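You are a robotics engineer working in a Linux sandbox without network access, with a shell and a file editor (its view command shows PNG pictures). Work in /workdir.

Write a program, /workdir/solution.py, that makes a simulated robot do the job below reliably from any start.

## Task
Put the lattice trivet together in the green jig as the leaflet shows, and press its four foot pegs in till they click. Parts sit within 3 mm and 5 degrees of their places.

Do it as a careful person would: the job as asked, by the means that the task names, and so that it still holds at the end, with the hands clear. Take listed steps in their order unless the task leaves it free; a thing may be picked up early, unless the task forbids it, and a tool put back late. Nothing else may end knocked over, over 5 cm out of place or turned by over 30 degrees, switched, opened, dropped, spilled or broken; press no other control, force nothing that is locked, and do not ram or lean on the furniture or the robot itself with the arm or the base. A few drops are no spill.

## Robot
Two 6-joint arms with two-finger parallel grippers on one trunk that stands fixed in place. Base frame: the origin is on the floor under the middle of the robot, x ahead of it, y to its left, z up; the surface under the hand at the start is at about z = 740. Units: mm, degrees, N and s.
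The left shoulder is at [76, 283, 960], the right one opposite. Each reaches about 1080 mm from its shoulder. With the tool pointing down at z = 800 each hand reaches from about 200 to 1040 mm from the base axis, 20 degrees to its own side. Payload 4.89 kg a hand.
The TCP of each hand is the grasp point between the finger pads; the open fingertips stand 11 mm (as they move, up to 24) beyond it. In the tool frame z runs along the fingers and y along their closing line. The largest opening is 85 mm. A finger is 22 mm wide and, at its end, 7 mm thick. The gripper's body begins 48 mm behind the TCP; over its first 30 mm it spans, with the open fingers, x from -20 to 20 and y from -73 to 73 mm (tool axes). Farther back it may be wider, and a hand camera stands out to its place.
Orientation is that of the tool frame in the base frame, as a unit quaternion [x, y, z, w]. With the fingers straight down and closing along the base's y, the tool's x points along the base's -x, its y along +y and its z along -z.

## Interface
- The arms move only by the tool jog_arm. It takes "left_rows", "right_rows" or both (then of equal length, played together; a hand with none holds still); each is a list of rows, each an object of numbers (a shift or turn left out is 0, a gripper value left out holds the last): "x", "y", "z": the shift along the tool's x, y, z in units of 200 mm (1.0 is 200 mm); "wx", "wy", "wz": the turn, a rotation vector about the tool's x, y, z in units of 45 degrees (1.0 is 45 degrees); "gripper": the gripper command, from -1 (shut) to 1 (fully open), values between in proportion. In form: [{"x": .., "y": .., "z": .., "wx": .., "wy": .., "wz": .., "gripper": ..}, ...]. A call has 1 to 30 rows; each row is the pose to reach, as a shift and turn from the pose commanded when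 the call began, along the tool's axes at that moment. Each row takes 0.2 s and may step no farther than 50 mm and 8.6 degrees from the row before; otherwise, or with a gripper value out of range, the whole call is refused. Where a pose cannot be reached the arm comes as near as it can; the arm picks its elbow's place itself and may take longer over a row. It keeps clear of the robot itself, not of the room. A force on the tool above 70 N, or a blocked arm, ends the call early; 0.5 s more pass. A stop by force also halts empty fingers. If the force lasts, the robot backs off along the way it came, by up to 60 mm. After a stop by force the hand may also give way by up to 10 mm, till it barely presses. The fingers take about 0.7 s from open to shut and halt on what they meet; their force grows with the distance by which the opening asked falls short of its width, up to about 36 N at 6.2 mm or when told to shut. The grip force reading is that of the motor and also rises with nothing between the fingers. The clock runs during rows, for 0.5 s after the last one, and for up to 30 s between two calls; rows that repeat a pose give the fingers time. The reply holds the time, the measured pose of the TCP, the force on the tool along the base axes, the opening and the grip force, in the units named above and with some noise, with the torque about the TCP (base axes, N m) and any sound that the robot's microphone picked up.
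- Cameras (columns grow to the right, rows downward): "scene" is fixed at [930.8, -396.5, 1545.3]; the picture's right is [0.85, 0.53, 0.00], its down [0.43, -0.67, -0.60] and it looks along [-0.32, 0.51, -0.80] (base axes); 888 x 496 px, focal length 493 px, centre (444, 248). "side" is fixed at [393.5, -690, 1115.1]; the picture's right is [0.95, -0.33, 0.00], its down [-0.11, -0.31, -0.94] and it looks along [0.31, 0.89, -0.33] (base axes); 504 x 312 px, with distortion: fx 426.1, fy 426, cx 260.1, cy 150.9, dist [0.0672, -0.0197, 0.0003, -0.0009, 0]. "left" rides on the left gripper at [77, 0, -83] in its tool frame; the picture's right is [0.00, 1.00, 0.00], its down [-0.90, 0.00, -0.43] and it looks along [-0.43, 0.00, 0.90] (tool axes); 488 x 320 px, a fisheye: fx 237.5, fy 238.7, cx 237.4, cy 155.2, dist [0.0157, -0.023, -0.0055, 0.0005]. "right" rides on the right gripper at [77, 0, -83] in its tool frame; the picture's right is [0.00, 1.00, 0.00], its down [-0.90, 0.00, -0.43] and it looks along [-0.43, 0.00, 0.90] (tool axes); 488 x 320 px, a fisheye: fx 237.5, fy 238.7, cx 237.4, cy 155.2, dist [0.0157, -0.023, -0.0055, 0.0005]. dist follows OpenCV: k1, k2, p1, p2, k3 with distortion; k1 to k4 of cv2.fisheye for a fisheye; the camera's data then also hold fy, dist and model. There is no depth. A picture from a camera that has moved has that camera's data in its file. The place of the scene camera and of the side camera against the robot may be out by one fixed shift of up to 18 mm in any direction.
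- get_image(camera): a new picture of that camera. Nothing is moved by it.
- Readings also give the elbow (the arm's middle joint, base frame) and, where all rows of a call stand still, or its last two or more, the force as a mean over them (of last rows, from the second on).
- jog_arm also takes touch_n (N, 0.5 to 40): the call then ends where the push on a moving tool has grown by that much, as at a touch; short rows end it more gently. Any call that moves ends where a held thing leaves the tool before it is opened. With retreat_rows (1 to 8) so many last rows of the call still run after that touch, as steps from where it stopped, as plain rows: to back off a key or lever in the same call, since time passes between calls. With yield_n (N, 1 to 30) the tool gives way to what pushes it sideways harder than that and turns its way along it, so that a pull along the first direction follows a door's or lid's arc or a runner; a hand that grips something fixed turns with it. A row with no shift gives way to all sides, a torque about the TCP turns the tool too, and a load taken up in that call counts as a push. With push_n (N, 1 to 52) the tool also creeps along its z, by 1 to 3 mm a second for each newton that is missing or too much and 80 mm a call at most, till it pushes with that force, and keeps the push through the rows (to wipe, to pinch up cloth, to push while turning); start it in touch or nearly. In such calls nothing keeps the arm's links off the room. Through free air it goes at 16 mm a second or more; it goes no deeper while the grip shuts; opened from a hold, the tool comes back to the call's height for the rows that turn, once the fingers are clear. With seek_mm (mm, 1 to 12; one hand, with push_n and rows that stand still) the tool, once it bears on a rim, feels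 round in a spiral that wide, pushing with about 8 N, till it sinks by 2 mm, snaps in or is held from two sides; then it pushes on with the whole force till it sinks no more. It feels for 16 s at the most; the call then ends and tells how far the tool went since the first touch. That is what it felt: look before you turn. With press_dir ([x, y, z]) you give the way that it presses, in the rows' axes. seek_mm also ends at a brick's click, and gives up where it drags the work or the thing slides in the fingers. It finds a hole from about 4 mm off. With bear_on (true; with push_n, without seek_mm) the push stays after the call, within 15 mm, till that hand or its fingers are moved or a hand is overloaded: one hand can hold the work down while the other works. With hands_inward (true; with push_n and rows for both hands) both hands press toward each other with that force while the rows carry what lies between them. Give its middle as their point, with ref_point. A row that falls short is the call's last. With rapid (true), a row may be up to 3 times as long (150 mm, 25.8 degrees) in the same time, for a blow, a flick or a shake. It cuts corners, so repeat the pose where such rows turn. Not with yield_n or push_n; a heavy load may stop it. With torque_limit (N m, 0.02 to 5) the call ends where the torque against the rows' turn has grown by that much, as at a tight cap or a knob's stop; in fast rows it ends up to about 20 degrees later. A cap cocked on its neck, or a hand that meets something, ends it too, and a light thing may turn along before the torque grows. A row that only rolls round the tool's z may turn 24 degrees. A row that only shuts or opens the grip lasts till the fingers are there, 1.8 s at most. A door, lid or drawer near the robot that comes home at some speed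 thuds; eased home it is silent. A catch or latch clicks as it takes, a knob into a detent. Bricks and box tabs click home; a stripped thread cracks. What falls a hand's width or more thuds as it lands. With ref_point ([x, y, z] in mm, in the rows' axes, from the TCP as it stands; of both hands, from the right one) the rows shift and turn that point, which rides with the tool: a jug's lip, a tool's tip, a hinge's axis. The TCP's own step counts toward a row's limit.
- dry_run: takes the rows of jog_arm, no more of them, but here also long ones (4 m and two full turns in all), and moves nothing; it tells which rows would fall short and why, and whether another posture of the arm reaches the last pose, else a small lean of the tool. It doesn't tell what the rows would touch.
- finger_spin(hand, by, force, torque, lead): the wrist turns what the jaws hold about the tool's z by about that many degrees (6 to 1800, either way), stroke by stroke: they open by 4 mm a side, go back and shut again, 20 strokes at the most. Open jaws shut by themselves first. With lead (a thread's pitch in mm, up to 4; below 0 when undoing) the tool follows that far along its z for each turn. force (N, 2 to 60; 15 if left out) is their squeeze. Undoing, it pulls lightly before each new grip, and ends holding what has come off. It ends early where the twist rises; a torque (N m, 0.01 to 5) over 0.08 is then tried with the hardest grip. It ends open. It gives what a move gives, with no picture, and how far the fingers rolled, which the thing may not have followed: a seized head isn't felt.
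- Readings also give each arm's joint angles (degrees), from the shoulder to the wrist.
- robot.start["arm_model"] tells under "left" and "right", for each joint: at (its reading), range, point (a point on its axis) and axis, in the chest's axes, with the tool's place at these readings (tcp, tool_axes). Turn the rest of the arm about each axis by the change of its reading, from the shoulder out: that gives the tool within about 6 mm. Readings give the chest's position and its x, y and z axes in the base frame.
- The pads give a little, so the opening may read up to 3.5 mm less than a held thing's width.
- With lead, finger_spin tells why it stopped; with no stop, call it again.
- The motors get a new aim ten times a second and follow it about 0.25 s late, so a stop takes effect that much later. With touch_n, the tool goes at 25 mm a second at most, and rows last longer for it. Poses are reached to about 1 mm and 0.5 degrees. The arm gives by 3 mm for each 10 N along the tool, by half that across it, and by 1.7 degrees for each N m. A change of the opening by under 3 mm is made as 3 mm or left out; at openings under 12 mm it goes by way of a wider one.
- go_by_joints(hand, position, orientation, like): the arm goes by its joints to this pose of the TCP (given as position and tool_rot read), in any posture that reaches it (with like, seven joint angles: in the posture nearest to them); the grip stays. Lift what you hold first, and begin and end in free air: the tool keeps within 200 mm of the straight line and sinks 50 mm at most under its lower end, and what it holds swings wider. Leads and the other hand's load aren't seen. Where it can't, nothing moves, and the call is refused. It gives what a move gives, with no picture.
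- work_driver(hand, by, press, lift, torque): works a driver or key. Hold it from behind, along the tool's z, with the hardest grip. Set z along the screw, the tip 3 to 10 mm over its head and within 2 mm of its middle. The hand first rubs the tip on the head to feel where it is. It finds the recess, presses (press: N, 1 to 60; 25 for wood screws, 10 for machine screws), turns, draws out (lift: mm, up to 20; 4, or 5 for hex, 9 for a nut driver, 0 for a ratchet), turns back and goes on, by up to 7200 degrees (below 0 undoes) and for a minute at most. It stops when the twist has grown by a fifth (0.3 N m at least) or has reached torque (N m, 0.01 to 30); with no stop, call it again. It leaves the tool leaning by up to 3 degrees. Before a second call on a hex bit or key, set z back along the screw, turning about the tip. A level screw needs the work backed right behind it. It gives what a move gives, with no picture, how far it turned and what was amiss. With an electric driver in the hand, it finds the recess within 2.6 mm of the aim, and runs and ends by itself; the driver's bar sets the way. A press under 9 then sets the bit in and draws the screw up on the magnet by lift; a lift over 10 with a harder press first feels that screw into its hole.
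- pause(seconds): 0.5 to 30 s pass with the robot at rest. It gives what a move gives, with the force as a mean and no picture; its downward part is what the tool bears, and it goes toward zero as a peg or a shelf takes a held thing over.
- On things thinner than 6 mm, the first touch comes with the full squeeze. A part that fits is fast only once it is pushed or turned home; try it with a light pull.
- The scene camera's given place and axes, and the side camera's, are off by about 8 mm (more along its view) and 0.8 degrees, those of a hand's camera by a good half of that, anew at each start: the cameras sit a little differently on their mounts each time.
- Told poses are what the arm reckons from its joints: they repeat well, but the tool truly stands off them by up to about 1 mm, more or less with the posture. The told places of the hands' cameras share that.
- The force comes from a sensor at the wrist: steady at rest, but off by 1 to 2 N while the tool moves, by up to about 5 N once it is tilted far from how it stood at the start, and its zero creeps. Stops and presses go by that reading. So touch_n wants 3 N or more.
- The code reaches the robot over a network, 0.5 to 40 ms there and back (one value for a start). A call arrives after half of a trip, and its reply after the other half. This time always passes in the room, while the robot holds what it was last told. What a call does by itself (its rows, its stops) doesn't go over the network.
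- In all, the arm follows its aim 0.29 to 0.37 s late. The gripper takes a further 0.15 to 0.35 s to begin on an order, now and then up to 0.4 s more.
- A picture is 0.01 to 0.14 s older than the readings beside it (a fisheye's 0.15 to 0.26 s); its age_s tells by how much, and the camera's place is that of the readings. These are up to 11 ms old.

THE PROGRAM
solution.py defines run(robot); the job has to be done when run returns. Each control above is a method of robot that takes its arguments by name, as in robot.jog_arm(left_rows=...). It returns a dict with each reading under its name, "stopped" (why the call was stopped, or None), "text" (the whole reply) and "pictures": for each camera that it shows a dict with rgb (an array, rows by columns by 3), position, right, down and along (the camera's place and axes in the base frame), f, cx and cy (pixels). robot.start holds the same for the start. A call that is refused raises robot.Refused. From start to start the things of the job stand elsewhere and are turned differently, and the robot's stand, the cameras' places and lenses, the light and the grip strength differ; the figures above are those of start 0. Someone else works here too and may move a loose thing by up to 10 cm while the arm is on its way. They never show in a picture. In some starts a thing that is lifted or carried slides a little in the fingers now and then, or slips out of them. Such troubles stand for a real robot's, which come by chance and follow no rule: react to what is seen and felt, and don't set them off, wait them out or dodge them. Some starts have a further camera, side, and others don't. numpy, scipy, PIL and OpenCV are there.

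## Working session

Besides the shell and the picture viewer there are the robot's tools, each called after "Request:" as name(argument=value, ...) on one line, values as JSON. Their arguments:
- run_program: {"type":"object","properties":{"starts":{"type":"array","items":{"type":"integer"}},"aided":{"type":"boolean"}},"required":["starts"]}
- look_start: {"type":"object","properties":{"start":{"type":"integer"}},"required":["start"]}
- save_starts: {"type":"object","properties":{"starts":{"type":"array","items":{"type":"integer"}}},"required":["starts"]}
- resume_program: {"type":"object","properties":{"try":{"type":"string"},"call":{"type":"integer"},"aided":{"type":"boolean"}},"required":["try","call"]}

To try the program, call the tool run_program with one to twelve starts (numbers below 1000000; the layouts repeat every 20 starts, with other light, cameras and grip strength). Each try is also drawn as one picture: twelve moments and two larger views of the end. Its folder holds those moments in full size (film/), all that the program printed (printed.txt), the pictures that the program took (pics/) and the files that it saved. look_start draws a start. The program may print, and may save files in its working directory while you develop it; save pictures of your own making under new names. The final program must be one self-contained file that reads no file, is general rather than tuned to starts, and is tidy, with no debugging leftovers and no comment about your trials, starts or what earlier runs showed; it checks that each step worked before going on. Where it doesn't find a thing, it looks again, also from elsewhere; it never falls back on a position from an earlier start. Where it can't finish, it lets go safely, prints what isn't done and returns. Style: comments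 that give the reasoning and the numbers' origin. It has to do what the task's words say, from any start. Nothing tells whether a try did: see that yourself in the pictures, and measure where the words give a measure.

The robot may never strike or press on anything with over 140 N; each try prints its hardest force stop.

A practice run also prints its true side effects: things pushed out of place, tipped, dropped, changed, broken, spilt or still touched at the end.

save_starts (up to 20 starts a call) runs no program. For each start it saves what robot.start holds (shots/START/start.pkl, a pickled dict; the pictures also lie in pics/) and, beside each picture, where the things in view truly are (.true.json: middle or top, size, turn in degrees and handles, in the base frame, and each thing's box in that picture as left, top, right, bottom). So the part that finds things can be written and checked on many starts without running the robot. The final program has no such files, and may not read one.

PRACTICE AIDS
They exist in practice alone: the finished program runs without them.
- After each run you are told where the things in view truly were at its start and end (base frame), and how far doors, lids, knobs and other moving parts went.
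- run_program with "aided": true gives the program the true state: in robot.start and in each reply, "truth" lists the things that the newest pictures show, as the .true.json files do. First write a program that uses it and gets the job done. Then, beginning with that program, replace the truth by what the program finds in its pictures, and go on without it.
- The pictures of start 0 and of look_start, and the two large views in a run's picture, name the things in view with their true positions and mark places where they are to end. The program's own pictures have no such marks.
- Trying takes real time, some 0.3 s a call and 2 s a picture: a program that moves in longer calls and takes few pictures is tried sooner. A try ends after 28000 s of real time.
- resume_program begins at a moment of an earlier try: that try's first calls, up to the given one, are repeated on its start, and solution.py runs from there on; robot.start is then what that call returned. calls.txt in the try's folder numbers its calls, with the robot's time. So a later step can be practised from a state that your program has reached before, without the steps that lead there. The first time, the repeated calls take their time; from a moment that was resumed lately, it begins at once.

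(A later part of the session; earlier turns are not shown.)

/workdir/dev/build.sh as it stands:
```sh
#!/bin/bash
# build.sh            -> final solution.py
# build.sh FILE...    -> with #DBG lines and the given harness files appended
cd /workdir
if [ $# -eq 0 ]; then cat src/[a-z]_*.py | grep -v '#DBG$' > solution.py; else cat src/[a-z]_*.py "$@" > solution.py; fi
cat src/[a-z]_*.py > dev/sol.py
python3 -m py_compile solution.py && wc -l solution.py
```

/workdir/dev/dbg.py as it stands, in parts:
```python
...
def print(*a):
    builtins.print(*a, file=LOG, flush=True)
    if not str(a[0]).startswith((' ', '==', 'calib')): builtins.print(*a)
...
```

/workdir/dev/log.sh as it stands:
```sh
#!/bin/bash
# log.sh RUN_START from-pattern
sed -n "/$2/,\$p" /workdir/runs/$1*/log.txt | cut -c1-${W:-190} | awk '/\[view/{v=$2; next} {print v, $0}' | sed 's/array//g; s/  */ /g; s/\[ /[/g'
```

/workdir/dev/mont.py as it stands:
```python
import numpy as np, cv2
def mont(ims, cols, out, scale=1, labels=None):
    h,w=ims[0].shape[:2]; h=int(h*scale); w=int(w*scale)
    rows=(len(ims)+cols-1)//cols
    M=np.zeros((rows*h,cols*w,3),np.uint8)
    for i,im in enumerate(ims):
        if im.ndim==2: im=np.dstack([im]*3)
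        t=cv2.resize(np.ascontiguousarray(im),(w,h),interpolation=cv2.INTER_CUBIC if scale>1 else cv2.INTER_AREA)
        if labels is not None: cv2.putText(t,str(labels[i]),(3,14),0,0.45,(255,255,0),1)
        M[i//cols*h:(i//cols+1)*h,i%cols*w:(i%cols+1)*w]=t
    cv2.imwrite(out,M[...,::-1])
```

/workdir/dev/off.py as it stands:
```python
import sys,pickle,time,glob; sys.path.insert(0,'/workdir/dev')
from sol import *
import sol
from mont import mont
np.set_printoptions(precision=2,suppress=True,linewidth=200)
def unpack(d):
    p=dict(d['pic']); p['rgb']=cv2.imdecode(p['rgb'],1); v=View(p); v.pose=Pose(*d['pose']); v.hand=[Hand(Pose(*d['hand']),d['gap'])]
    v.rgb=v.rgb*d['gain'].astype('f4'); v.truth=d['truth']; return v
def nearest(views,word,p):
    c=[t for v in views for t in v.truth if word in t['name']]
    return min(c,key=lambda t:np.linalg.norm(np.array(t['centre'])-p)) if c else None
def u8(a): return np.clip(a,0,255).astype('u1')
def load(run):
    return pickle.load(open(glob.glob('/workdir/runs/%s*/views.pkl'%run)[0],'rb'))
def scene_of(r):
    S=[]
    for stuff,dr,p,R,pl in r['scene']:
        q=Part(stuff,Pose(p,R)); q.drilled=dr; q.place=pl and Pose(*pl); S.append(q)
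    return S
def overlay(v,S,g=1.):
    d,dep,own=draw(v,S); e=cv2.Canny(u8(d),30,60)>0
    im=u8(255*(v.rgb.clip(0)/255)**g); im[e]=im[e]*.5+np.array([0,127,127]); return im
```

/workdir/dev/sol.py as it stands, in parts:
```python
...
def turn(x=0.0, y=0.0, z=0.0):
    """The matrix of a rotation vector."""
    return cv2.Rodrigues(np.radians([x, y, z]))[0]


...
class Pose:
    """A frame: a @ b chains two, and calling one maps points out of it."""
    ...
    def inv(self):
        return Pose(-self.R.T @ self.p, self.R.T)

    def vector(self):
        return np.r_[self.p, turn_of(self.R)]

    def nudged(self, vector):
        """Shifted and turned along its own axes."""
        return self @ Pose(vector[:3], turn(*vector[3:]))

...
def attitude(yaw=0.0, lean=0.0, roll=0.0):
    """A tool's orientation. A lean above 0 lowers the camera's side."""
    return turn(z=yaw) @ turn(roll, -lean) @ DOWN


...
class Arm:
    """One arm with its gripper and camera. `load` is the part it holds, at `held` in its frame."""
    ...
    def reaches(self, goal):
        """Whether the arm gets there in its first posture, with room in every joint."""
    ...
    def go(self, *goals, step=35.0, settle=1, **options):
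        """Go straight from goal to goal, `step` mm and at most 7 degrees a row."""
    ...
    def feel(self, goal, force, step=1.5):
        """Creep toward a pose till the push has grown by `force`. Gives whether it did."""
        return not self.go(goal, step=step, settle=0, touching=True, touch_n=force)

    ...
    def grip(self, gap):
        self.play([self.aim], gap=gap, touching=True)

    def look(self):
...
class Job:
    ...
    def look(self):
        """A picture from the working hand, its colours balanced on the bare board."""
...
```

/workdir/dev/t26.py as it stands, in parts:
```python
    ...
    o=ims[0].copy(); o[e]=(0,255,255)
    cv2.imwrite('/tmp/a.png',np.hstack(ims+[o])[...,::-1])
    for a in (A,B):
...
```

```bash
cd /workdir; for d in runs/013*; do echo $d; awk '/\[view/{v=$2} /SABOTAGE/{s=$2" "$3" "$(NF-1)"/"$NF; w=1} /identify/{ if(w){ $1="";$2=""; print "  ",v,s,$0; w=0}}' $d/log.txt | sed 's/  */ /g; s/\[ /[/g; s/ err \[[^]]*\]//; s/\([0-9]\.[0-9][0-9]\)[0-9]*$/\1/' ; done
```

```text
runs/013_start72
 24] drilled walnut 14/24 0.73 1431/3343 @[67. 83. 9.] tilt 4 tt 2 roll 3 0.89
 43] plain maple 16/47 0.79 749/2850 @[145. -251. -5.] tilt 90 tt 90 roll 90 0.02
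 53] plain maple 8/15 0.60 959/3282 @[162. -378. -6.] tilt 90 tt 90 roll -90 None
 87] plain maple 11/16 0.65 1145/3432 @[119. -359. -5.] tilt 177 tt 180 roll -177 None
 93] plain maple 15/66 0.72 1290/3369 @[-5. -274. -5.] tilt 91 tt 90 roll 91 0.03
 104] plain maple 39/53 0.78 1249/2943 @[-95. 47. 13.] tilt 23 tt 23 roll 3 0.00
 130] foot peg 30/32 0.77 122/309 @[-187. -41. -24.] tilt 87 tt 90 roll 87 False
runs/013_start73
 21] drilled walnut 23/26 0.89 2113/3419 @[-67. -0. 7.] tilt 23 tt 23 roll 23 1.28
 45] plain maple 40/44 0.98 2052/2890 @[0. 23. 5.] tilt 0 tt 0 roll -0 0.00
 53] drilled maple 8/45 0.60 1042/3414 @[68. -220. -4.] tilt 1 tt 0 roll -1 0.97
 61] drilled maple 20/29 0.88 1106/3130 @[8. 24. 25.] tilt 0 tt 0 roll 0 1.29
 69] drilled maple 2/8 0.97 1893/3022 @[0. 63. 11.] tilt 43 tt 44 roll -43 0.92
 78] drilled maple 4/8 0.97 1998/2966 @[0. 72. 9.] tilt 34 tt 36 roll 34 1.13
 99] foot peg 7/12 0.71 139/224 @[123. 59. 4.] tilt 180 tt 180 roll -180 False
runs/013_start74
 26] drilled walnut 20/23 0.91 2076/3247 @[-70. 1. 5.] tilt 0 tt 0 roll -0 1.06
 37] plain walnut 15/28 0.57 1530/3128 @[18. 107. 9.] tilt 10 tt 8 roll -5 -0.02
 43] plain walnut 3/13 0.68 1681/3275 @[21. 61. 10.] tilt 2 tt 0 roll -2 0.00
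 55] plain maple 12/35 0.56 867/3460 @[62. -196. 16.] tilt 16 tt 15 roll 12 0.00
 99] foot peg 26/29 0.90 169/255 @[-72. -69. 25.] tilt 23 tt 19 roll 23 False
runs/013_start75
 24] drilled walnut 7/24 0.76 1083/3186 @[55. 163. 5.] tilt 5 tt 5 roll -2 1.46
 33] plain walnut 8/24 0.83 1318/3151 @[-40. 149. 6.] tilt 5 tt 5 roll 2 -0.01
 48] plain maple 12/35 0.66 636/3370 @[55. -198. 15.] tilt 22 tt 22 roll 20 0.00
 75] drilled maple 37/44 0.95 1876/2869 @[6. 70. 19.] tilt 50 tt 50 roll -50 0.84
runs/013_start76
 21] drilled walnut 12/26 0.74 1195/3103 @[-26. 107. 9.] tilt 8 tt 8 roll 1 1.46
 27] drilled walnut 5/14 0.87 1332/3117 @[-36. 54. 10.] tilt 0 tt 0 roll 0 1.08
 38] plain walnut 20/24 0.90 2052/3392 @[-22. 10. 10.] tilt 17 tt 17 roll 17 0.00
 44] plain walnut 4/7 0.98 1813/3227 @[-23. -0. 5.] tilt 0 tt 0 roll 0 -0.01
 55] plain maple 15/35 0.58 996/3483 @[49. -165. 16.] tilt 2 tt 0 roll 2 0.00
 77] drilled maple 27/33 0.77 979/3443 @[-5. -155. -4.] tilt 89 tt 90 roll -89 0.60
 99] foot peg 10/12 0.72 124/248 @[73. 69. 25.] tilt 28 tt 24 roll 28 False
runs/013_start77
 39] drilled maple 11/45 0.74 1095/3486 @[63. -193. -3.] tilt 1 tt 0 roll 1 1.24
 53] foot peg 6/12 0.71 172/275 @[129. -71. 3.] tilt 179 tt 180 roll -179 False
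 67] foot peg 7/12 0.78 191/306 @[115. 158. -4.] tilt 91 tt 90 roll 91 False
 76] foot peg 15/26 0.87 192/305 @[101. 210. -4.] tilt 89 tt 90 roll 89 False
 85] foot peg 18/25 0.66 164/302 @[68. 136. -4.] tilt 91 tt 90 roll 91 False
 133] foot peg 25/31 0.85 185/275 @[37. 189. 2.] tilt 180 tt 180 roll -180 False
 163] foot peg 20/26 0.89 185/274 @[18. 258. 1.] tilt 179 tt 180 roll 180 False
runs/013_start78
 39] plain walnut 19/24 0.72 1818/2980 @[-25. 18. 8.] tilt 74 tt 74 roll 74 0.10
 163] plain maple 12/44 0.74 675/3236 @[3. -218. 9.] tilt 83 tt 82 roll -83 -0.00
 171] plain maple 7/34 0.72 674/3201 @[86. -192. 14.] tilt 79 tt 79 roll -79 0.00
 187] plain maple 11/35 0.68 879/3395 @[75. -194. 12.] tilt 9 tt 9 roll 1 0.00
 201] plain maple 2/22 0.51 264/3319 @[110. -160. 5.] tilt 12 tt 99 roll 9 -0.07
runs/013_start79
 33] plain maple 8/42 0.83 867/3257 @[-16. -246. -0.] tilt 51 tt 50 roll 51 -0.01
 54] foot peg 5/12 0.69 138/233 @[94. -71. 16.] tilt 1 tt 0 roll -1 False
 62] foot peg 2/7 0.77 162/276 @[132. -17. 2.] tilt 22 tt 21 roll 22 False
 80] foot peg 5/29 0.69 124/241 @[127. 63. 3.] tilt 1 tt 0 roll 1 False
 88] foot peg 5/27 0.82 122/242 @[105. 96. 1.] tilt 1 tt 0 roll -1 False
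 96] foot peg 5/27 0.77 184/309 @[70. 133. -4.] tilt 89 tt 90 roll 89 False
 105] foot peg 4/31 0.92 183/306 @[-13. 153. -5.] tilt 91 tt 90 roll 91 False
runs/013_start80
 33] plain maple 41/44 0.97 2250/2893 @[1. 23. 5.] tilt 0 tt 0 roll 0 0.00
 50] foot peg 10/12 0.82 184/307 @[66. -56. 24.] tilt 89 tt 90 roll 89 False
 59] foot peg 8/26 0.76 154/283 @[71. -43. 23.] tilt 74 tt 76 roll 74 False
 68] foot peg 3/19 0.57 141/269 @[123. -26. -5.] tilt 86 tt 90 roll 86 False
 76] foot peg 2/15 0.83 193/304 @[145. -53. 10.] tilt 89 tt 90 roll 89 False
 85] foot peg 7/26 0.53 166/289 @[125. -58. -5.] tilt 85 tt 90 roll 85 False
 93] foot peg 3/14 0.67 128/255 @[131. -1. 2.] tilt 2 tt 0 roll -2 False
runs/013_start81
 27] plain walnut 17/24 0.79 1800/3147 @[-24. 40. 9.] tilt 5 tt 5 roll -4 -0.01
 45] plain maple 23/35 0.74 780/3552 @[29. -136. -4.] tilt 90 tt 90 roll 90 -0.01
 71] plain maple 26/35 0.74 988/3447 @[6. -318. -5.] tilt 90 tt 90 roll -90 -0.00
runs/013_start82
 21] drilled walnut 18/26 0.86 1478/3100 @[-56. 40. 10.] tilt 91 tt 90 roll -91 -0.65
runs/013_start83
 21] drilled walnut 22/26 0.92 2013/3311 @[-69. 2. 7.] tilt 3 tt 2 roll 2 1.68
 38] plain maple 13/35 0.47 641/2872 @[60. -187. 20.] tilt 31 tt 15 roll -29 -0.13
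 52] plain maple 10/19 0.97 1815/2955 @[23. -69. 19.] tilt 48 tt 48 roll -48 0.00
 210] plain maple 9/34 0.80 1365/3213 @[-4. -203. -3.] tilt 1 tt 0 roll 1 -0.00
 215] plain maple 12/27 0.73 844/3477 @[-1. -149. 8.] tilt 13 tt 13 roll 12 0.00
```

```bash
cd /workdir; dev/log.sh 013_start81 'SABOTAGE plain maple' | grep -v ' jig \|spots\|== ' | cut -c1-170 | head -32; echo; dev/log.sh 013_start75 'SABOTAGE drilled maple' | grep -v ' jig \|spots\|== ' | cut -c1-170 | head -14; echo;  dev/log.sh 013_start83 'SABOTAGE plain maple slat 10' | grep -v ' jig \|spots\|== ' | cut -c1-170 | head -8
```

```text
 SABOTAGE plain maple slat 23 35
 the plain maple slat slipped out of the fingers; trying again
45] identify maple 0.74 780/3552 @[29. -136. -4.] tilt 90 err [0.7 -1. 1.5] tt 90 roll 90 -0.01324854327038247
45] the plain maple slat lies where no hand can take it; trying again
52] identify maple 0.77 832/3329 @[29. -136. -4.] tilt 90 err [0.8 -0.8 1.5] tt 90 roll 90 -0.01633586557233878
52] the plain maple slat lies where no hand can take it; trying again
59] identify maple 0.76 813/3330 @[29. -136. -4.] tilt 91 err [0.7 -0.8 1.5] tt 90 roll 91 -0.016481186814483805
59] the plain maple slat lies where no hand can take it; trying again
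66] identify maple 0.75 807/3328 @[29. -136. -3.] tilt 90 err [0.4 -0.8 1.4] tt 90 roll 90 -0.00968817464263669
67] pick 799/1875 right [1.4 0. 0.4] [-46. 24. 0.] 38 moved [0.8 -0. -0. -0. -0. 0. ] 0.80 @[30. -136. -3.] tilt 90 err [1.2 -0.7 1.4] tt 90
67] grip 20.1 [-45.7 -0. 24.2] force 27.5
68] load 1 [0.3 0.1 -0. ] [-0. -0. -0.] 0.70 @[30. -137. 21.] tilt 90 err [1. -1.1 0.9] tt 90 gap 20.1
68] load 1 [1.3 -0. -0.7] [-0. -1.1 -0.1] 0.75 @[31. -137. 20.] tilt 90 err [2.1 -1.2 0.2] tt 90 gap 20.1
68] the plain maple slat has to be laid down and taken anew; trying again
68] route [([30., -136., 29.]), ([26., -161., 32.]), ([17., -204., 31.]), ([3., -273., 33.]), ([2., -374., 13.])]
68] SABOTAGE plain maple slat 26 35
68] the plain maple slat slipped out of the fingers
71] identify maple 0.74 988/3447 @[6. -318. -5.] tilt 90 err [-0.1 -1.1 1. ] tt 90 roll -90 -0.0010590249947787069
71] the plain maple slat lies where no hand can take it; trying again
75] identify maple 0.74 1025/3283 @[6. -319. -4.] tilt 90 err [-0.4 -1. 1.3] tt 90 roll -90 -0.010268946209348503
75] the plain maple slat lies where no hand can take it; trying again
79] identify maple 0.71 1029/3249 @[7. -318. -6.] tilt 89 err [-0.3 -1.1 1.3] tt 90 roll -89 -0.01415280138208173
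79] the plain maple slat lies where no hand can take it; trying again
83] identify maple 0.72 1048/3243 @[6. -319. -5.] tilt 90 err [-0.3 -1.2 1.4] tt 90 roll -90 -0.0018811986541357468
83] the plain maple slat lies where no hand can take it; trying again
87] identify maple 0.72 1044/3246 @[7. -318. -5.] tilt 90 err [-0.2 -1.1 1.3] tt 90 roll -90 -0.00023883528281701936
87] the plain maple slat lies where no hand can take it; trying again
91] identify maple 0.72 1049/3229 @[6. -318. -5.] tilt 90 err [-0.6 -1.2 1.2] tt 90 roll -90 -0.006464101298908912
91] the plain maple slat lies where no hand can take it; trying again
95] identify maple 0.70 1030/3258 @[6. -318. -5.] tilt 90 err [-0.4 -1.2 1.5] tt 90 roll -90 -0.008954207025248831
95] the plain maple slat lies where no hand can take it; trying again
99] identify maple 0.74 1017/3284 @[7. -318. -5.] tilt 89 err [-0.2 -1.1 1.4] tt 90 roll -89 -0.004246677034557712

 SABOTAGE drilled maple slat 37 44
 the drilled maple slat slipped out of the fingers; trying again
75] identify maple 0.95 1876/2869 @[6. 70. 19.] tilt 50 err [0.2 0.4 0. ] tt 50 roll -50 0.8425200771888546
76] pick 1428/3137 left [0. -0. -20.] [0. -14. 24.3] 44 moved [0.4 0. 0.1 0. 0.1 -0. ] 0.98 @[6. 70. 19.] tilt 50 err [0.7 0.5 0. ] tt 50
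76] the fingers missed the drilled maple slat; trying again
76] the arm was stopped in row 3 (left hand): the held thing left the tool; the commanded pose is now the measured one; trying again
83] identify maple 0.97 1834/2902 @[7. 69. 19.] tilt 54 err [-0.1 -0.1 -0. ] tt 54 roll -54 0.724920707577373
84] pick 1214/2799 left [1.9 9.6 -20.1] [-4.9 -15.3 23. ] 44 moved [0.1 0.1 0.2 -0. -0. 0. ] 0.96 @[7. 69. 19.] tilt 54 err [0. 0.1 -0. ] tt 54
84] the fingers missed the drilled maple slat; trying again
84] the arm was stopped in row 3 (left hand): the held thing left the tool; the commanded pose is now the measured one; trying again
94] identify maple 0.96 1851/2885 @[6. 69. 19.] tilt 53 err [-0.3 -0.4 0.1] tt 52 roll -53 0.7678541009550186
95] pick 1287/2793 left [1.7 9.5 -20.1] [-4.9 -14.9 23.2] 44 moved [0.3 0.1 0.2 0. 0.1 -0. ] 0.95 @[7. 69. 19.] tilt 53 err [-0. -0.2 0.1] tt 52
95] the fingers missed the drilled maple slat; trying again
95] the arm was stopped in row 4 (left hand): the held thing left the tool; the commanded pose is now the measured one; trying again

 SABOTAGE plain maple slat 10 19
 the plain maple slat slipped out of the fingers; trying again
52] identify maple 0.97 1815/2955 @[23. -69. 19.] tilt 48 err [0.2 -0.6 0.8] tt 48 roll -48 0.0003028874558167975
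52] the plain maple slat lies where no hand can take it; trying again
59] identify maple 0.97 1817/2926 @[23. -69. 19.] tilt 50 err [0.1 -0.6 0.8] tt 48 roll -50 0.013268068178573227
59] the plain maple slat lies where no hand can take it; trying again
66] identify maple 0.98 1840/2937 @[23. -69. 19.] tilt 50 err [0.2 -0.5 0.8] tt 48 roll -50 0.007481205729734596
66] the plain maple slat lies where no hand can take it; trying again
```

```bash
cd /workdir/dev; cat > show.py <<'E'
from off import *
# show.py run:view ...
ims=[]
for a in sys.argv[1:]:
    run,i=a.split(':'); v=unpack(load(run)[int(i)]['view']); im=u8(255*(v.rgb.clip(0,255)/255)**.8).copy()
    cv2.putText(im,a,(5,15),0,.5,(0,255,255),1); ims.append(im)
while len(ims)%3: ims.append(ims[0]*0)
cv2.imwrite('/tmp/a.png',np.vstack([np.hstack(ims[k:k+3]) for k in range(0,len(ims),3)])[...,::-1])
E
python3 show.py 013_start81:44 013_start81:70 013_start75:76 013_start83:51 013_start82:20 013_start78:38 013_start80:100 013_start77:84 013_start77:132
```

```text
(no output)
```

View /tmp/a.png

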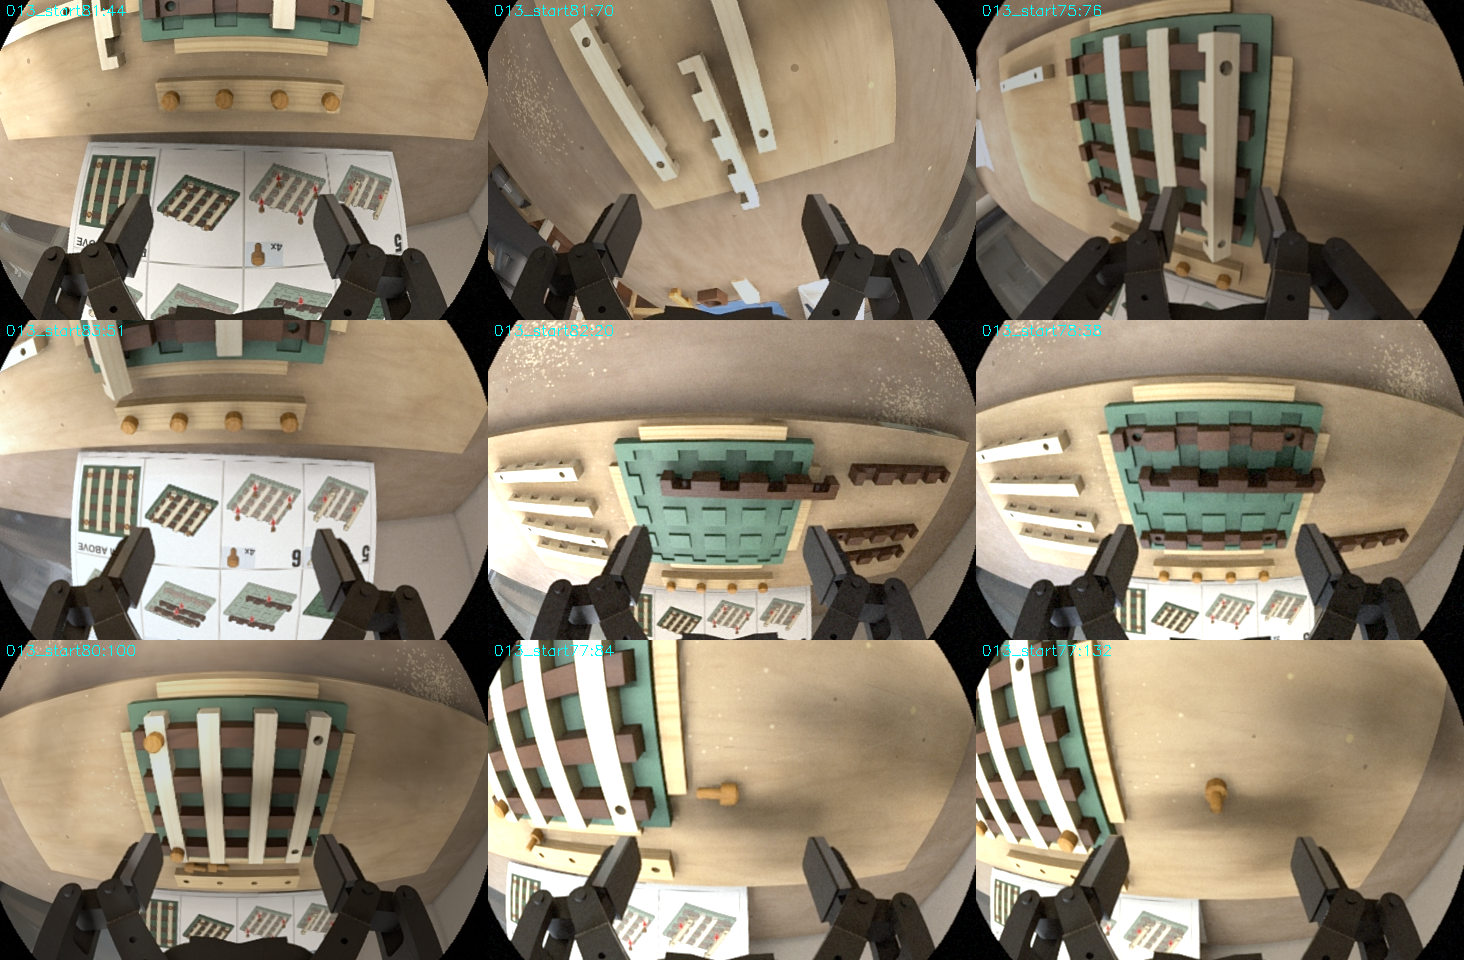

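```bash
cd /workdir; grep -h -i 'left the tool' runs/01[0-2]*/calls.txt | head -3 | cut -c1-300; cat > dev/x1.py <<'E'


np.set_printoptions(precision=1, suppress=True, linewidth=200)
def run(robot):
    L, R = Arm(robot, 'left'), Arm(robot, 'right')
    c = np.array([560., 20, 850])
    def tool(along, roll, yaw=0): return Pose(c + (along, 0, 0), turn(x=roll) @ attitude(yaw)).nudged((0, 0, -22, 0, 0, 0))
    for a, b in ((46, -46), (-46, 46), (0, 58), (0, -58), (0, 46), (0, -35)):
        A, B = tool(a, -45), tool(b, 45)
        print(a, b, 'reach', L.reaches(A), R.reaches(B), 'wristL', A((0, 0, -300)))
        try:
            L.go(A, gap=20, settle=2)
            R.go(B.nudged((0, 0, -50, 0, 0, 0)), gap=38, settle=2)
            print('  near', (B.nudged((0, 0, -50, 0, 0, 0)).inv() @ R.pose).vector())
            touched = R.feel(B, 8, step=4)
            print('  ', touched, (B.inv() @ R.pose).vector(), (A.inv() @ Pose(R.reply['left_position'], Rotation.from_quat(R.reply['left_tool_rot']).as_matrix())).vector(), R.reply['stopped'], R.reply['left_joint angles'], R.reply['right_joint angles'])
            print('  ', R.reply['text'][:200].replace('\n', ' '))
            R.grip(20); R.look(); L.look(); robot.get_image(camera='scene')
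            R.go(B.nudged((0, 0, -60, 0, 0, 0)), gap=38)
        except Trouble as t:
            print('  trouble', t)
E
dev/build.sh dev/x1.py
```

```text
1657 solution.py
```

Request:
run_program(starts=[61], aided=true)

```text
start 61: the program ran to its end; ended at 57 s after 48 calls; force stops 0; side effects: none; picture: runs/014_start61/film.png
truly, at the start (base frame, mm): drilled walnut slat middle [646.0, 265.0, 769.0], turned -88.0 degrees; drilled maple slat middle [702.0, -225.0, 769.0], turned -92.0 degrees; plain walnut slat middle [590.0, 265.0, 769.0], turned -89.0 degrees; plain maple slat middle [758.0, -225.0, 769.0], turned -91.0 degrees; plain walnut slat middle [758.0, 265.0, 769.0], turned -91.0 degrees; plain maple slat middle [646.0, -225.0, 769.0], turned -89.0 degrees; drilled walnut slat middle [702.0, 265.0, 769.0], turned -92.0 degrees; drilled maple slat middle [590.0, -225.0, 769.0], turned -88.0 degrees; foot peg middle [808.0, 95.0, 774.0], turned -90.0 degrees; foot peg middle [808.0, 45.0, 774.0], turned -90.0 degrees; foot peg middle [808.0, -5.0, 774.0], turned -90.0 degrees; foot peg middle [808.0, -55.0, 774.0], turned -90.0 degrees; trivet jig middle [653.0, 20.0, 766.0], turned -90.0 degrees; trivet kit board middle [695.0, 20.0, 757.0], turned -90.0 degrees
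truly, at the end (base frame, mm): drilled walnut slat middle [646.0, 265.0, 769.0], turned -88.0 degrees; drilled maple slat middle [702.0, -225.0, 769.0], turned -92.0 degrees; plain walnut slat middle [590.0, 265.0, 769.0], turned -89.0 degrees; plain maple slat middle [758.0, -225.0, 769.0], turned -91.0 degrees; plain walnut slat middle [758.0, 265.0, 769.0], turned -91.0 degrees; plain maple slat middle [646.0, -225.0, 769.0], turned -89.0 degrees; drilled walnut slat middle [702.0, 265.0, 769.0], turned -92.0 degrees; drilled maple slat middle [590.0, -225.0, 769.0], turned -88.0 degrees; foot peg middle [808.0, 95.0, 774.0], turned -90.0 degrees; foot peg middle [808.0, 45.0, 774.0], turned -90.0 degrees; foot peg middle [808.0, -5.0, 774.0], turned -90.0 degrees; foot peg middle [808.0, -55.0, 774.0], turned -90.0 degrees; trivet jig middle [653.0, 20.0, 766.0], turned -90.0 degrees; trivet kit board middle [695.0, 20.0, 757.0], turned -90.0 degrees; trivet leaflet middle [978.0, 12.0, 873.0], turned -92.0 degrees
time: 9.0 left_position: [605.5, 35.9, 865.5] left_tool_rot: [0.001, 0.925, -0.381, 0.001] left_contact_force: [0.0, -2.9, 1.2] left_moment: [0.48, 0.03, -0.02] left_finger_gap: 20.0 left_gripper_forc
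-46 46 reach True True wristL [ 514.   247.7 1077.7]
  near [-0.1 -0.  -0.5 -0.1 -0.2 -0.1]
   False [ 0.5  0.6  0.  -0.  -0.3 -0.1] [-0.3 -0.1  0.3  0.2  0.1 -0. ] None [9.6, 23.9, 0.0, 123.2, 156.5, 45.6, 13.6] [12.1, 33.4, 0.0, 106.3, 151.9, 46.2, 16.9]
   time: 18.2 left_position: [514.3, 35.3, 865.4] left_tool_rot: [0.0, 0.923, -0.384, -0.001] left_contact_force: [-0.8, -3.1, 1.1] left_moment: [0.5, -0.04, 0.04] left_finger_gap: 20.0 left_gripper_forc
0 58 reach True True wristL [ 560.   247.7 1077.7]
  near [ 0.7  0.3 -0.1 -0.  -0.1 -0. ]
   False [ 0.  -0.2 -0.4 -0.  -0.1 -0. ] [-0.5 -0.6 -0.1  0.2  0.1 -0. ] None [8.8, 27.4, 0.0, 116.1, 152.2, 45.5, 12.4] [11.7, 34.4, 0.0, 104.2, 150.2, 46.1, 16.4]
   time: 26.8 left_position: [560.5, 35.2, 866.1] left_tool_rot: [0.0, 0.923, -0.384, -0.001] left_contact_force: [-0.7, -2.8, 1.7] left_moment: [0.5, -0.05, 0.03] left_finger_gap: 20.5 left_gripper_forc
0 -58 reach True True wristL [ 560.   247.7 1077.7]
  near [ 0.4  0.1  0.1 -0.  -0.1 -0. ]
   False [ 0.   0.  -0.5 -0.  -0.1 -0. ] [-0.5 -0.4 -0.3  0.2  0.1 -0. ] None [8.8, 27.4, 0.0, 116.1, 152.2, 45.5, 12.4] [14.5, 25.6, 0.0, 122.0, 161.7, 46.8, 20.1]
   time: 35.8 left_position: [560.5, 35.5, 866.1] left_tool_rot: [0.0, 0.923, -0.384, -0.001] left_contact_force: [-0.2, -2.8, 0.9] left_moment: [0.42, -0.01, -0.02] left_finger_gap: 20.5 left_gripper_fo
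0 46 reach True True wristL [ 560.   247.7 1077.7]
  near [ 0.2  0.1 -0.1 -0.   0.3 -0. ]
   False [ 0.1  0.6  0.  -0.   0.1  0. ] [-0.4  0.   0.1  0.2  0.1 -0. ] None [8.8, 27.5, 0.0, 116.2, 152.3, 45.5, 12.4] [12.1, 33.5, 0.0, 106.0, 151.0, 46.2, 16.6]
   time: 44.9 left_position: [560.4, 35.5, 865.5] left_tool_rot: [0.0, 0.923, -0.384, -0.001] left_contact_force: [-0.7, -2.5, 1.6] left_moment: [0.47, -0.03, 0.03] left_finger_gap: 20.0 left_gripper_for
0 -35 reach True True wristL [ 560.   247.7 1077.7]
  near [-0.3  0.1  0.1 -0.   0.1  0. ]
   False [ 0.3  0.  -0.1 -0.   0.3 -0. ] [-0.2  0.2 -0.3  0.2  0.1 -0. ] None [8.7, 27.5, 0.0, 116.2, 152.3, 45.5, 12.4] [13.9, 27.3, 0.0, 118.5, 159.1, 46.6, 19.1]
   time: 54.1 left_position: [560.2, 35.9, 865.6] left_tool_rot: [0.0, 0.923, -0.384, -0.001] left_contact_force: [-0.7, -2.4, 1.4] left_moment: [0.44, -0.04, 0.03] left_finger_gap: 20.0 left_gripper_for
```

```bash
cd /workdir && ls -la . src dev && wc -l src/*.py && cat src/a_model.py
```

```text
.:
total 120
drwxr-xr-x  9 agent agent  4096 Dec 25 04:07 .
drwxr-xr-x 22 root  root   4096 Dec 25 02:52 ..
drwxr-xr-x  2 agent agent  4096 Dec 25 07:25 __pycache__
drwxr-xr-x  2 agent agent  4096 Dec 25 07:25 dev
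drwxr-xr-x  2 agent agent  4096 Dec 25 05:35 pics
drwxr-xr-x 61 agent agent  4096 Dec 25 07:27 runs
drwxr-xr-x 22 agent agent  4096 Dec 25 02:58 shots
-rw-r--r--  1 agent agent 84085 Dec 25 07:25 solution.py
drwxr-xr-x  2 agent agent  4096 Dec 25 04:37 src
drwxr-xr-x  3 agent agent  4096 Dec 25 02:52 start0

dev:
total 316
drwxr-xr-x 2 agent agent  4096 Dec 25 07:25 .
drwxr-xr-x 9 agent agent  4096 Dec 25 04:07 ..
-rw-r--r-- 1 agent agent  3104 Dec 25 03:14 arm.py
-rw-r--r-- 1 agent agent  2244 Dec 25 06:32 bench.py
-rwxr-xr-x 1 agent agent   353 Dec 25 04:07 build.sh
-rw-r--r-- 1 agent agent   965 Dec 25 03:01 cam0.py
-rw-r--r-- 1 agent agent 28523 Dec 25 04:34 d_job_old.py
-rw-r--r-- 1 agent agent  1551 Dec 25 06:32 dbg.py
-rw-r--r-- 1 agent agent   374 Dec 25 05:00 ed.py
-rw-r--r-- 1 agent agent  2611 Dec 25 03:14 exp1.py
-rw-r--r-- 1 agent agent  6268 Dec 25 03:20 exp2.py
-rw-r--r-- 1 agent agent   938 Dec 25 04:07 exp3.py
-rw-r--r-- 1 agent agent  1585 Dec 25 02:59 explore_lib.py
-rw-r--r-- 1 agent agent  1821 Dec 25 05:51 gain.py
-rwxr-xr-x 1 agent agent   192 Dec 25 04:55 log.sh
-rw-r--r-- 1 agent agent   576 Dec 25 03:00 mont.py
-rw-r--r-- 1 agent agent  1040 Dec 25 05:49 off.py
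-rw-r--r-- 1 agent agent  1105 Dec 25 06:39 sab.py
-rw-r--r-- 1 agent agent   381 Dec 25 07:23 show.py
-rw-r--r-- 1 agent agent 82829 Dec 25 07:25 sol.py
-rw-r--r-- 1 agent agent   631 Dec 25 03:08 t1.py
-rw-r--r-- 1 agent agent   247 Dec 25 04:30 t10.py
-rw-r--r-- 1 agent agent   729 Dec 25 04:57 t11.py
-rw-r--r-- 1 agent agent  1044 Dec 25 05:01 t12.py
-rw-r--r-- 1 agent agent   607 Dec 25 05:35 t13.py
-rw-r--r-- 1 agent agent   993 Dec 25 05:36 t14.py
-rw-r--r-- 1 agent agent   509 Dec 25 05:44 t15.py
-rw-r--r-- 1 agent agent  1959 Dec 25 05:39 t16.py
-rw-r--r-- 1 agent agent  1420 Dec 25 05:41 t17.py
-rw-r--r-- 1 agent agent  1693 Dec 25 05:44 t18.py
-rw-r--r-- 1 agent agent   552 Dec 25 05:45 t19.py
-rw-r--r-- 1 agent agent  1177 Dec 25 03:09 t2.py
-rw-r--r-- 1 agent agent   753 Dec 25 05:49 t20.py
-rw-r--r-- 1 agent agent   348 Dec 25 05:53 t21.py
-rw-r--r-- 1 agent agent   905 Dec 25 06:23 t22.py
-rw-r--r-- 1 agent agent   907 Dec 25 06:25 t23.py
-rw-r--r-- 1 agent agent   191 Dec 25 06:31 t24.py
-rw-r--r-- 1 agent agent  1122 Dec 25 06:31 t25.py
-rw-r--r-- 1 agent agent  2096 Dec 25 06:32 t26.py
-rw-r--r-- 1 agent agent   722 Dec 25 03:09 t3.py
-rw-r--r-- 1 agent agent  2416 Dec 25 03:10 t4.py
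-rw-r--r-- 1 agent agent  3033 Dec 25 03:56 t5.py
-rw-r--r-- 1 agent agent  1273 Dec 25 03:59 t6.py
-rw-r--r-- 1 agent agent   905 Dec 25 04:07 t7.py
-rw-r--r-- 1 agent agent   978 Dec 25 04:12 t8.py
-rw-r--r-- 1 agent agent  1008 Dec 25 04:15 t9.py
-rw-r--r-- 1 agent agent 12574 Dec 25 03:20 vis.py
-rw-r--r-- 1 agent agent  1256 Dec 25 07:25 x1.py

src:
total 96
drwxr-xr-x 2 agent agent  4096 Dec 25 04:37 .
drwxr-xr-x 9 agent agent  4096 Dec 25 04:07 ..
-rw-r--r-- 1 agent agent 10700 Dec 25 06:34 a_model.py
-rw-r--r-- 1 agent agent 19148 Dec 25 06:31 b_vision.py
-rw-r--r-- 1 agent agent  9664 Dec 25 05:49 c_arm.py
-rw-r--r-- 1 agent agent 10853 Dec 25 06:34 d_plan.py
-rw-r--r-- 1 agent agent 32464 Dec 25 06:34 e_job.py
  264 src/a_model.py
  355 src/b_vision.py
  180 src/c_arm.py
  202 src/d_plan.py
  635 src/e_job.py
 1636 total
"""Put the lattice trivet together in its jig and press the four foot pegs in.

The leaflet's order: drilled walnut slats into the outer grooves, notches up;
plain walnut slats into the inner ones; plain maple slats across the inner
notches, notches down; drilled maple slats across the outer ones; a peg into
each corner.

The parts fit with about 0.5 mm to spare on a side, less than the arms and the
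cameras are true to. So the program keeps a model of the kit, draws it as a
hand camera should see it, and shifts each part until its edges lie on those in
the picture. A held part and its place are measured in the same picture, where
the camera's error cancels. Touch then tells whether the part went in.

Units are mm, degrees and N.
"""
import copy
import functools
import itertools

import cv2
import numpy as np
from scipy.optimize import least_squares
from scipy.spatial.transform import Rotation


# ------------------------------------------------------------------ geometry

def turn(x=0.0, y=0.0, z=0.0):
    """The matrix of a rotation vector."""
    return cv2.Rodrigues(np.radians([x, y, z]))[0]


def turn_of(matrix):
    """The rotation vector of a matrix."""
    return Rotation.from_matrix(matrix).as_rotvec(degrees=True)


def wrap(angle, period=360):
    return (angle + period / 2) % period - period / 2


class Pose:
    """A frame: a @ b chains two, and calling one maps points out of it."""

    def __init__(self, p=(0, 0, 0), R=np.eye(3)):
        self.p, self.R = np.array(p, float), np.array(R, float)

    def __matmul__(self, other):
        return Pose(self(other.p), self.R @ other.R)

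    def __call__(self, points):
        return np.asarray(points, float) @ self.R.T + self.p

    def inv(self):
        return Pose(-self.R.T @ self.p, self.R.T)

    def vector(self):
        return np.r_[self.p, turn_of(self.R)]

    def nudged(self, vector):
        """Shifted and turned along its own axes."""
        return self @ Pose(vector[:3], turn(*vector[3:]))

    def turned(self, x=0.0, y=0.0, z=0.0):
        return self @ Pose(R=turn(x, y, z))

    def raised(self, dz):
        return Pose(self.p + (0, 0, dz), self.R)

    def yaw(self):
        return np.degrees(np.arctan2(self.R[1, 0], self.R[0, 0]))

    def levelled(self, z):
        """Upright, with the same heading, at height z."""
        return Pose((*self.p[:2], z), turn(z=self.yaw()))


DOWN = np.diag([-1.0, 1.0, -1.0])       # fingers down, camera toward the robot


def attitude(yaw=0.0, lean=0.0, roll=0.0):
    """A tool's orientation. A lean above 0 lowers the camera's side."""
    return turn(z=yaw) @ turn(roll, -lean) @ DOWN


def angles_of(R):
    """The yaw, lean and roll that `attitude` takes to give R."""
    q = Rotation.from_matrix(R @ DOWN).as_quat()
    yaw = wrap(2 * np.degrees(np.arctan2(q[2], q[3])))
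    tilt = turn_of(turn(z=-yaw) @ R @ DOWN)
    return np.array([yaw, -tilt[1], tilt[0]])


def between(a, b, shares):
    """Tool poses from a to b. The yaw never passes 180, where the wrist ends."""
    first, last = angles_of(a.R), angles_of(b.R)
    return [Pose(a.p + t * (b.p - a.p), attitude(*(first + t * (last - first))))
            for t in shares]


def grid(*axes):
    return np.array(list(itertools.product(*axes)), float)


# ------------------------------------------------------------------- the kit
# Sizes are those of the kit's parts, measured in close pictures of them.

LINES = np.array([-69.0, -23.0, 23.0, 69.0])    # grooves and notches, 46 apart
LENGTH, WIDTH, HEIGHT = 180.0, 18.0, 20.0       # a slat
NOTCH, HOLE = 19.2, 4.5                         # notch's width, hole's radius
JIG, JIG_HEIGHT = 197.6, 13.0
GROOVE_LENGTH, GROOVE_WIDTH, GROOVE_DEPTH = 181.0, 18.9, 4.7
HEAD, HEAD_HEIGHT = 7.8, 12.0                   # a peg's head: radius, height
STEM, STEM_LENGTH = 4.0, 17.0
BOARD_X, BOARD_Y = (-118, 202), (-390, 390)     # the kit's board, from the jig
BOARD_HEIGHT, RACK_HEIGHT = 19.0, 14.0
RACKED = 23.0                                   # a racked peg's head over the board
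TABLE = 740.0                                   # roughly; the task gives it

# Places in the jig's frame, whose origin is the middle of its top. A slat's
# origin is its middle, with x along it; a peg's is the middle of its head.
SLAT_Z = HEIGHT / 2 - GROOVE_DEPTH
PEG_Z = SLAT_Z + HEIGHT / 2 + HEAD_HEIGHT / 2
STEPS = (
    [('walnut', abs(x) > 46, Pose((x, 0, SLAT_Z), turn(z=90))) for x in LINES[[0, 3, 1, 2]]]
    + [('maple', abs(y) > 46, Pose((0, y, SLAT_Z))) for y in LINES[[2, 1, 3, 0]]]
    + [('peg', False, Pose((x, y, PEG_Z))) for y in LINES[[0, 3]] for x in LINES[[3, 0]]])

# How far above its seat each kind of part first meets the rim of its place,
# and from how far above it the place surely guides it.
ENTRY = {'walnut': GROOVE_DEPTH, 'maple': HEIGHT, 'peg': STEM_LENGTH}
GUIDED = {'walnut': 3, 'maple': 5, 'peg': 11}

# The colour of a top face, and how bright a side face is beside it.
COLOURS = {'board': ((165, 138, 102), 0.6), 'jig': ((80, 122, 96), 0.3),
           'walnut': ((72, 48, 42), 0.5), 'maple': ((240, 232, 205), 0.58),
           'peg': ((130, 84, 38), 1.0), 'rack': ((195, 168, 120), 0.55),
           'batten': ((195, 168, 120), 0.55), 'hand': ((25, 25, 25), 1.0)}


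class Solid:
    """A box, or the upright cylinder in it. One that is only known roughly names its `mask`."""

    def __init__(self, x, y, z, cylinder=False, mask=None, holes=()):
        self.lo, self.hi = np.sort([x, y, z], axis=1).T.astype(float)
        self.cylinder, self.mask, self.holes = cylinder, mask, holes
        self.corners = grid(x, y, z)
        self.points = grid(*np.linspace(self.lo, self.hi, 4).T)


def both(half):
    return -half, half


def lands(length, cut):
    """What is left of a length between four cuts."""
    edges = np.ravel([LINES - cut / 2, LINES + cut / 2], 'F')
    return np.r_[-length / 2, edges, length / 2].reshape(-1, 2)


@functools.lru_cache(None)
def shape(stuff, drilled):
    if stuff == 'jig':
        whole, top = both(JIG / 2), (-GROOVE_DEPTH, 0)
        solids = [Solid(whole, whole, (-JIG_HEIGHT, -GROOVE_DEPTH))]
        solids += [Solid(x, y, top)
                   for x, y in itertools.product(lands(GROOVE_LENGTH, GROOVE_WIDTH), repeat=2)]
        for side in both(1):
            rim = side * GROOVE_LENGTH / 2, side * JIG / 2
            solids += [Solid(whole, rim, top), Solid(rim, whole, top)]
            # The jig has 1.2 mm of play between four battens, so they say nothing of its place.
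            batten, low = (side * 100, side * 112), (-JIG_HEIGHT, -5)
            solids += [Solid(batten, both(70), low, mask='batten'),
                       Solid(both(70), batten, low, mask='batten')]
        return solids
    if stuff == 'board':                        # in the jig's frame
        return [Solid(BOARD_X, BOARD_Y, (-JIG_HEIGHT - BOARD_HEIGHT, -JIG_HEIGHT))]
    if stuff == 'rack':                         # the piece of it round one peg
        return [Solid(both(12), both(25), (-RACK_HEIGHT, 0))]
    if stuff == 'peg':                          # both its ends are bevelled
        top, tip = HEAD_HEIGHT / 2, -HEAD_HEIGHT / 2 - STEM_LENGTH
        return [Solid(both(r), both(r), z, cylinder=True) for r, z in (
            (HEAD - 1.3, (top - 1, top)), (HEAD - 0.6, (top - 2, top - 1)), (HEAD, (-top, top - 2)),
            (STEM, (tip + 3, -top)), (STEM - 1.5, (tip, tip + 3)))]
    notched = HEIGHT / 2 if stuff == 'walnut' else -HEIGHT / 2
    spine = Solid(both(LENGTH / 2), both(WIDTH / 2), (-notched, 0),
                  holes=LINES[[0, 3]] if drilled else ())
    return [spine] + [Solid(x, both(WIDTH / 2), (0, notched)) for x in lands(LENGTH, NOTCH)]


class Part:
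    """A thing of the model. `place` is its pose in the jig, once it is seated."""

    def __init__(self, stuff, pose):
        self.stuff, self.pose, self.place = stuff, pose, None
        self.drilled, self.holes_seen = False, 0.0      # the verdict, and the evidence for it

    @property
    def solids(self):
        return shape(self.stuff, self.drilled)

    @property
    def name(self):
        return name_of(self.stuff, self.drilled)

    def outline(self):
        """Points round the part, in its own frame, no more than 10 mm apart."""
        if self.stuff != 'peg':
            return grid(np.linspace(*both(LENGTH / 2), 19), both(WIDTH / 2), both(HEIGHT / 2))
        ring = np.array([turn(z=a)[:, 0] for a in range(0, 360, 30)])
        top = HEAD_HEIGHT / 2
        return np.vstack([ring * r + (0, 0, z)
                          for r, z in ((HEAD, top), (HEAD, -top), (STEM, -top - STEM_LENGTH))])


def name_of(stuff, drilled):
    if stuff == 'peg':
        return 'foot peg'
    return f"{'drilled' if drilled else 'plain'} {stuff} slat"


# ------------------------------------------------------------------ the hand

FINGER, FINGER_THICKNESS = 22.0, 7.5


def tip_of(gap):
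    """How far the fingertips stand beyond the TCP: they swing back as they open."""
    return float(np.interp(gap, [20, 45, 65, 85], [24, 22.5, 18, 11]))


class Hand:
    """The gripper as its own camera sees it, with a margin."""

    stuff = 'hand'

    def __init__(self, pose, gap):
        self.pose, tip, half = pose, tip_of(gap), gap / 2
        self.solids = [Solid(both(30), both(45), (-90, -48), mask='hand')]
        for x, y, z in ((11, (half, half + 7.5), (tip - 38, tip)),
                        (9, (half + 5, half + 16), (tip - 40, tip - 8)),
                        (14, (half + 1, half + 30), (tip - 55, tip - 33)),
                        (20, (half * 0.6, half + 20), (-70, tip - 50)),
                        (14, (half + 15, half * 0.4 + 58), (-70, tip - 45))):
            self.solids += [Solid(both(x), side * np.array(y), z, mask='hand') for side in both(1)]


@functools.lru_cache(None)
def hand_points(gap):
    """Where the hand would touch something first, in the tool's frame."""
    tip, half = tip_of(gap), gap / 2
    across = np.linspace(*both(FINGER / 2), 5)
    pads = half, half + FINGER_THICKNESS
    one_side = np.vstack([
        grid(across, pads, (tip, tip - 10, tip - 20)),
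        grid(across, [half + 15], [tip - 25]),                      # finger's back
        grid((-14, 0, 14), [half + 30], [tip - 42]),                # its joint
        grid((-20, 0, 20), [half * 0.3 + 60], (-60, -80)),          # the knuckle
        grid((-38, 0, 38), (0, 38), (-95, -150)),                   # the body
        grid((-58,), (0, 20), (-83,)),                              # the box on its back
        [(x, y, z) for x, z in ((77, -79), (99, -90)) for y in (0, 14)]])       # the camera
    return np.vstack([one_side, one_side * (1, -1, 1)])
```

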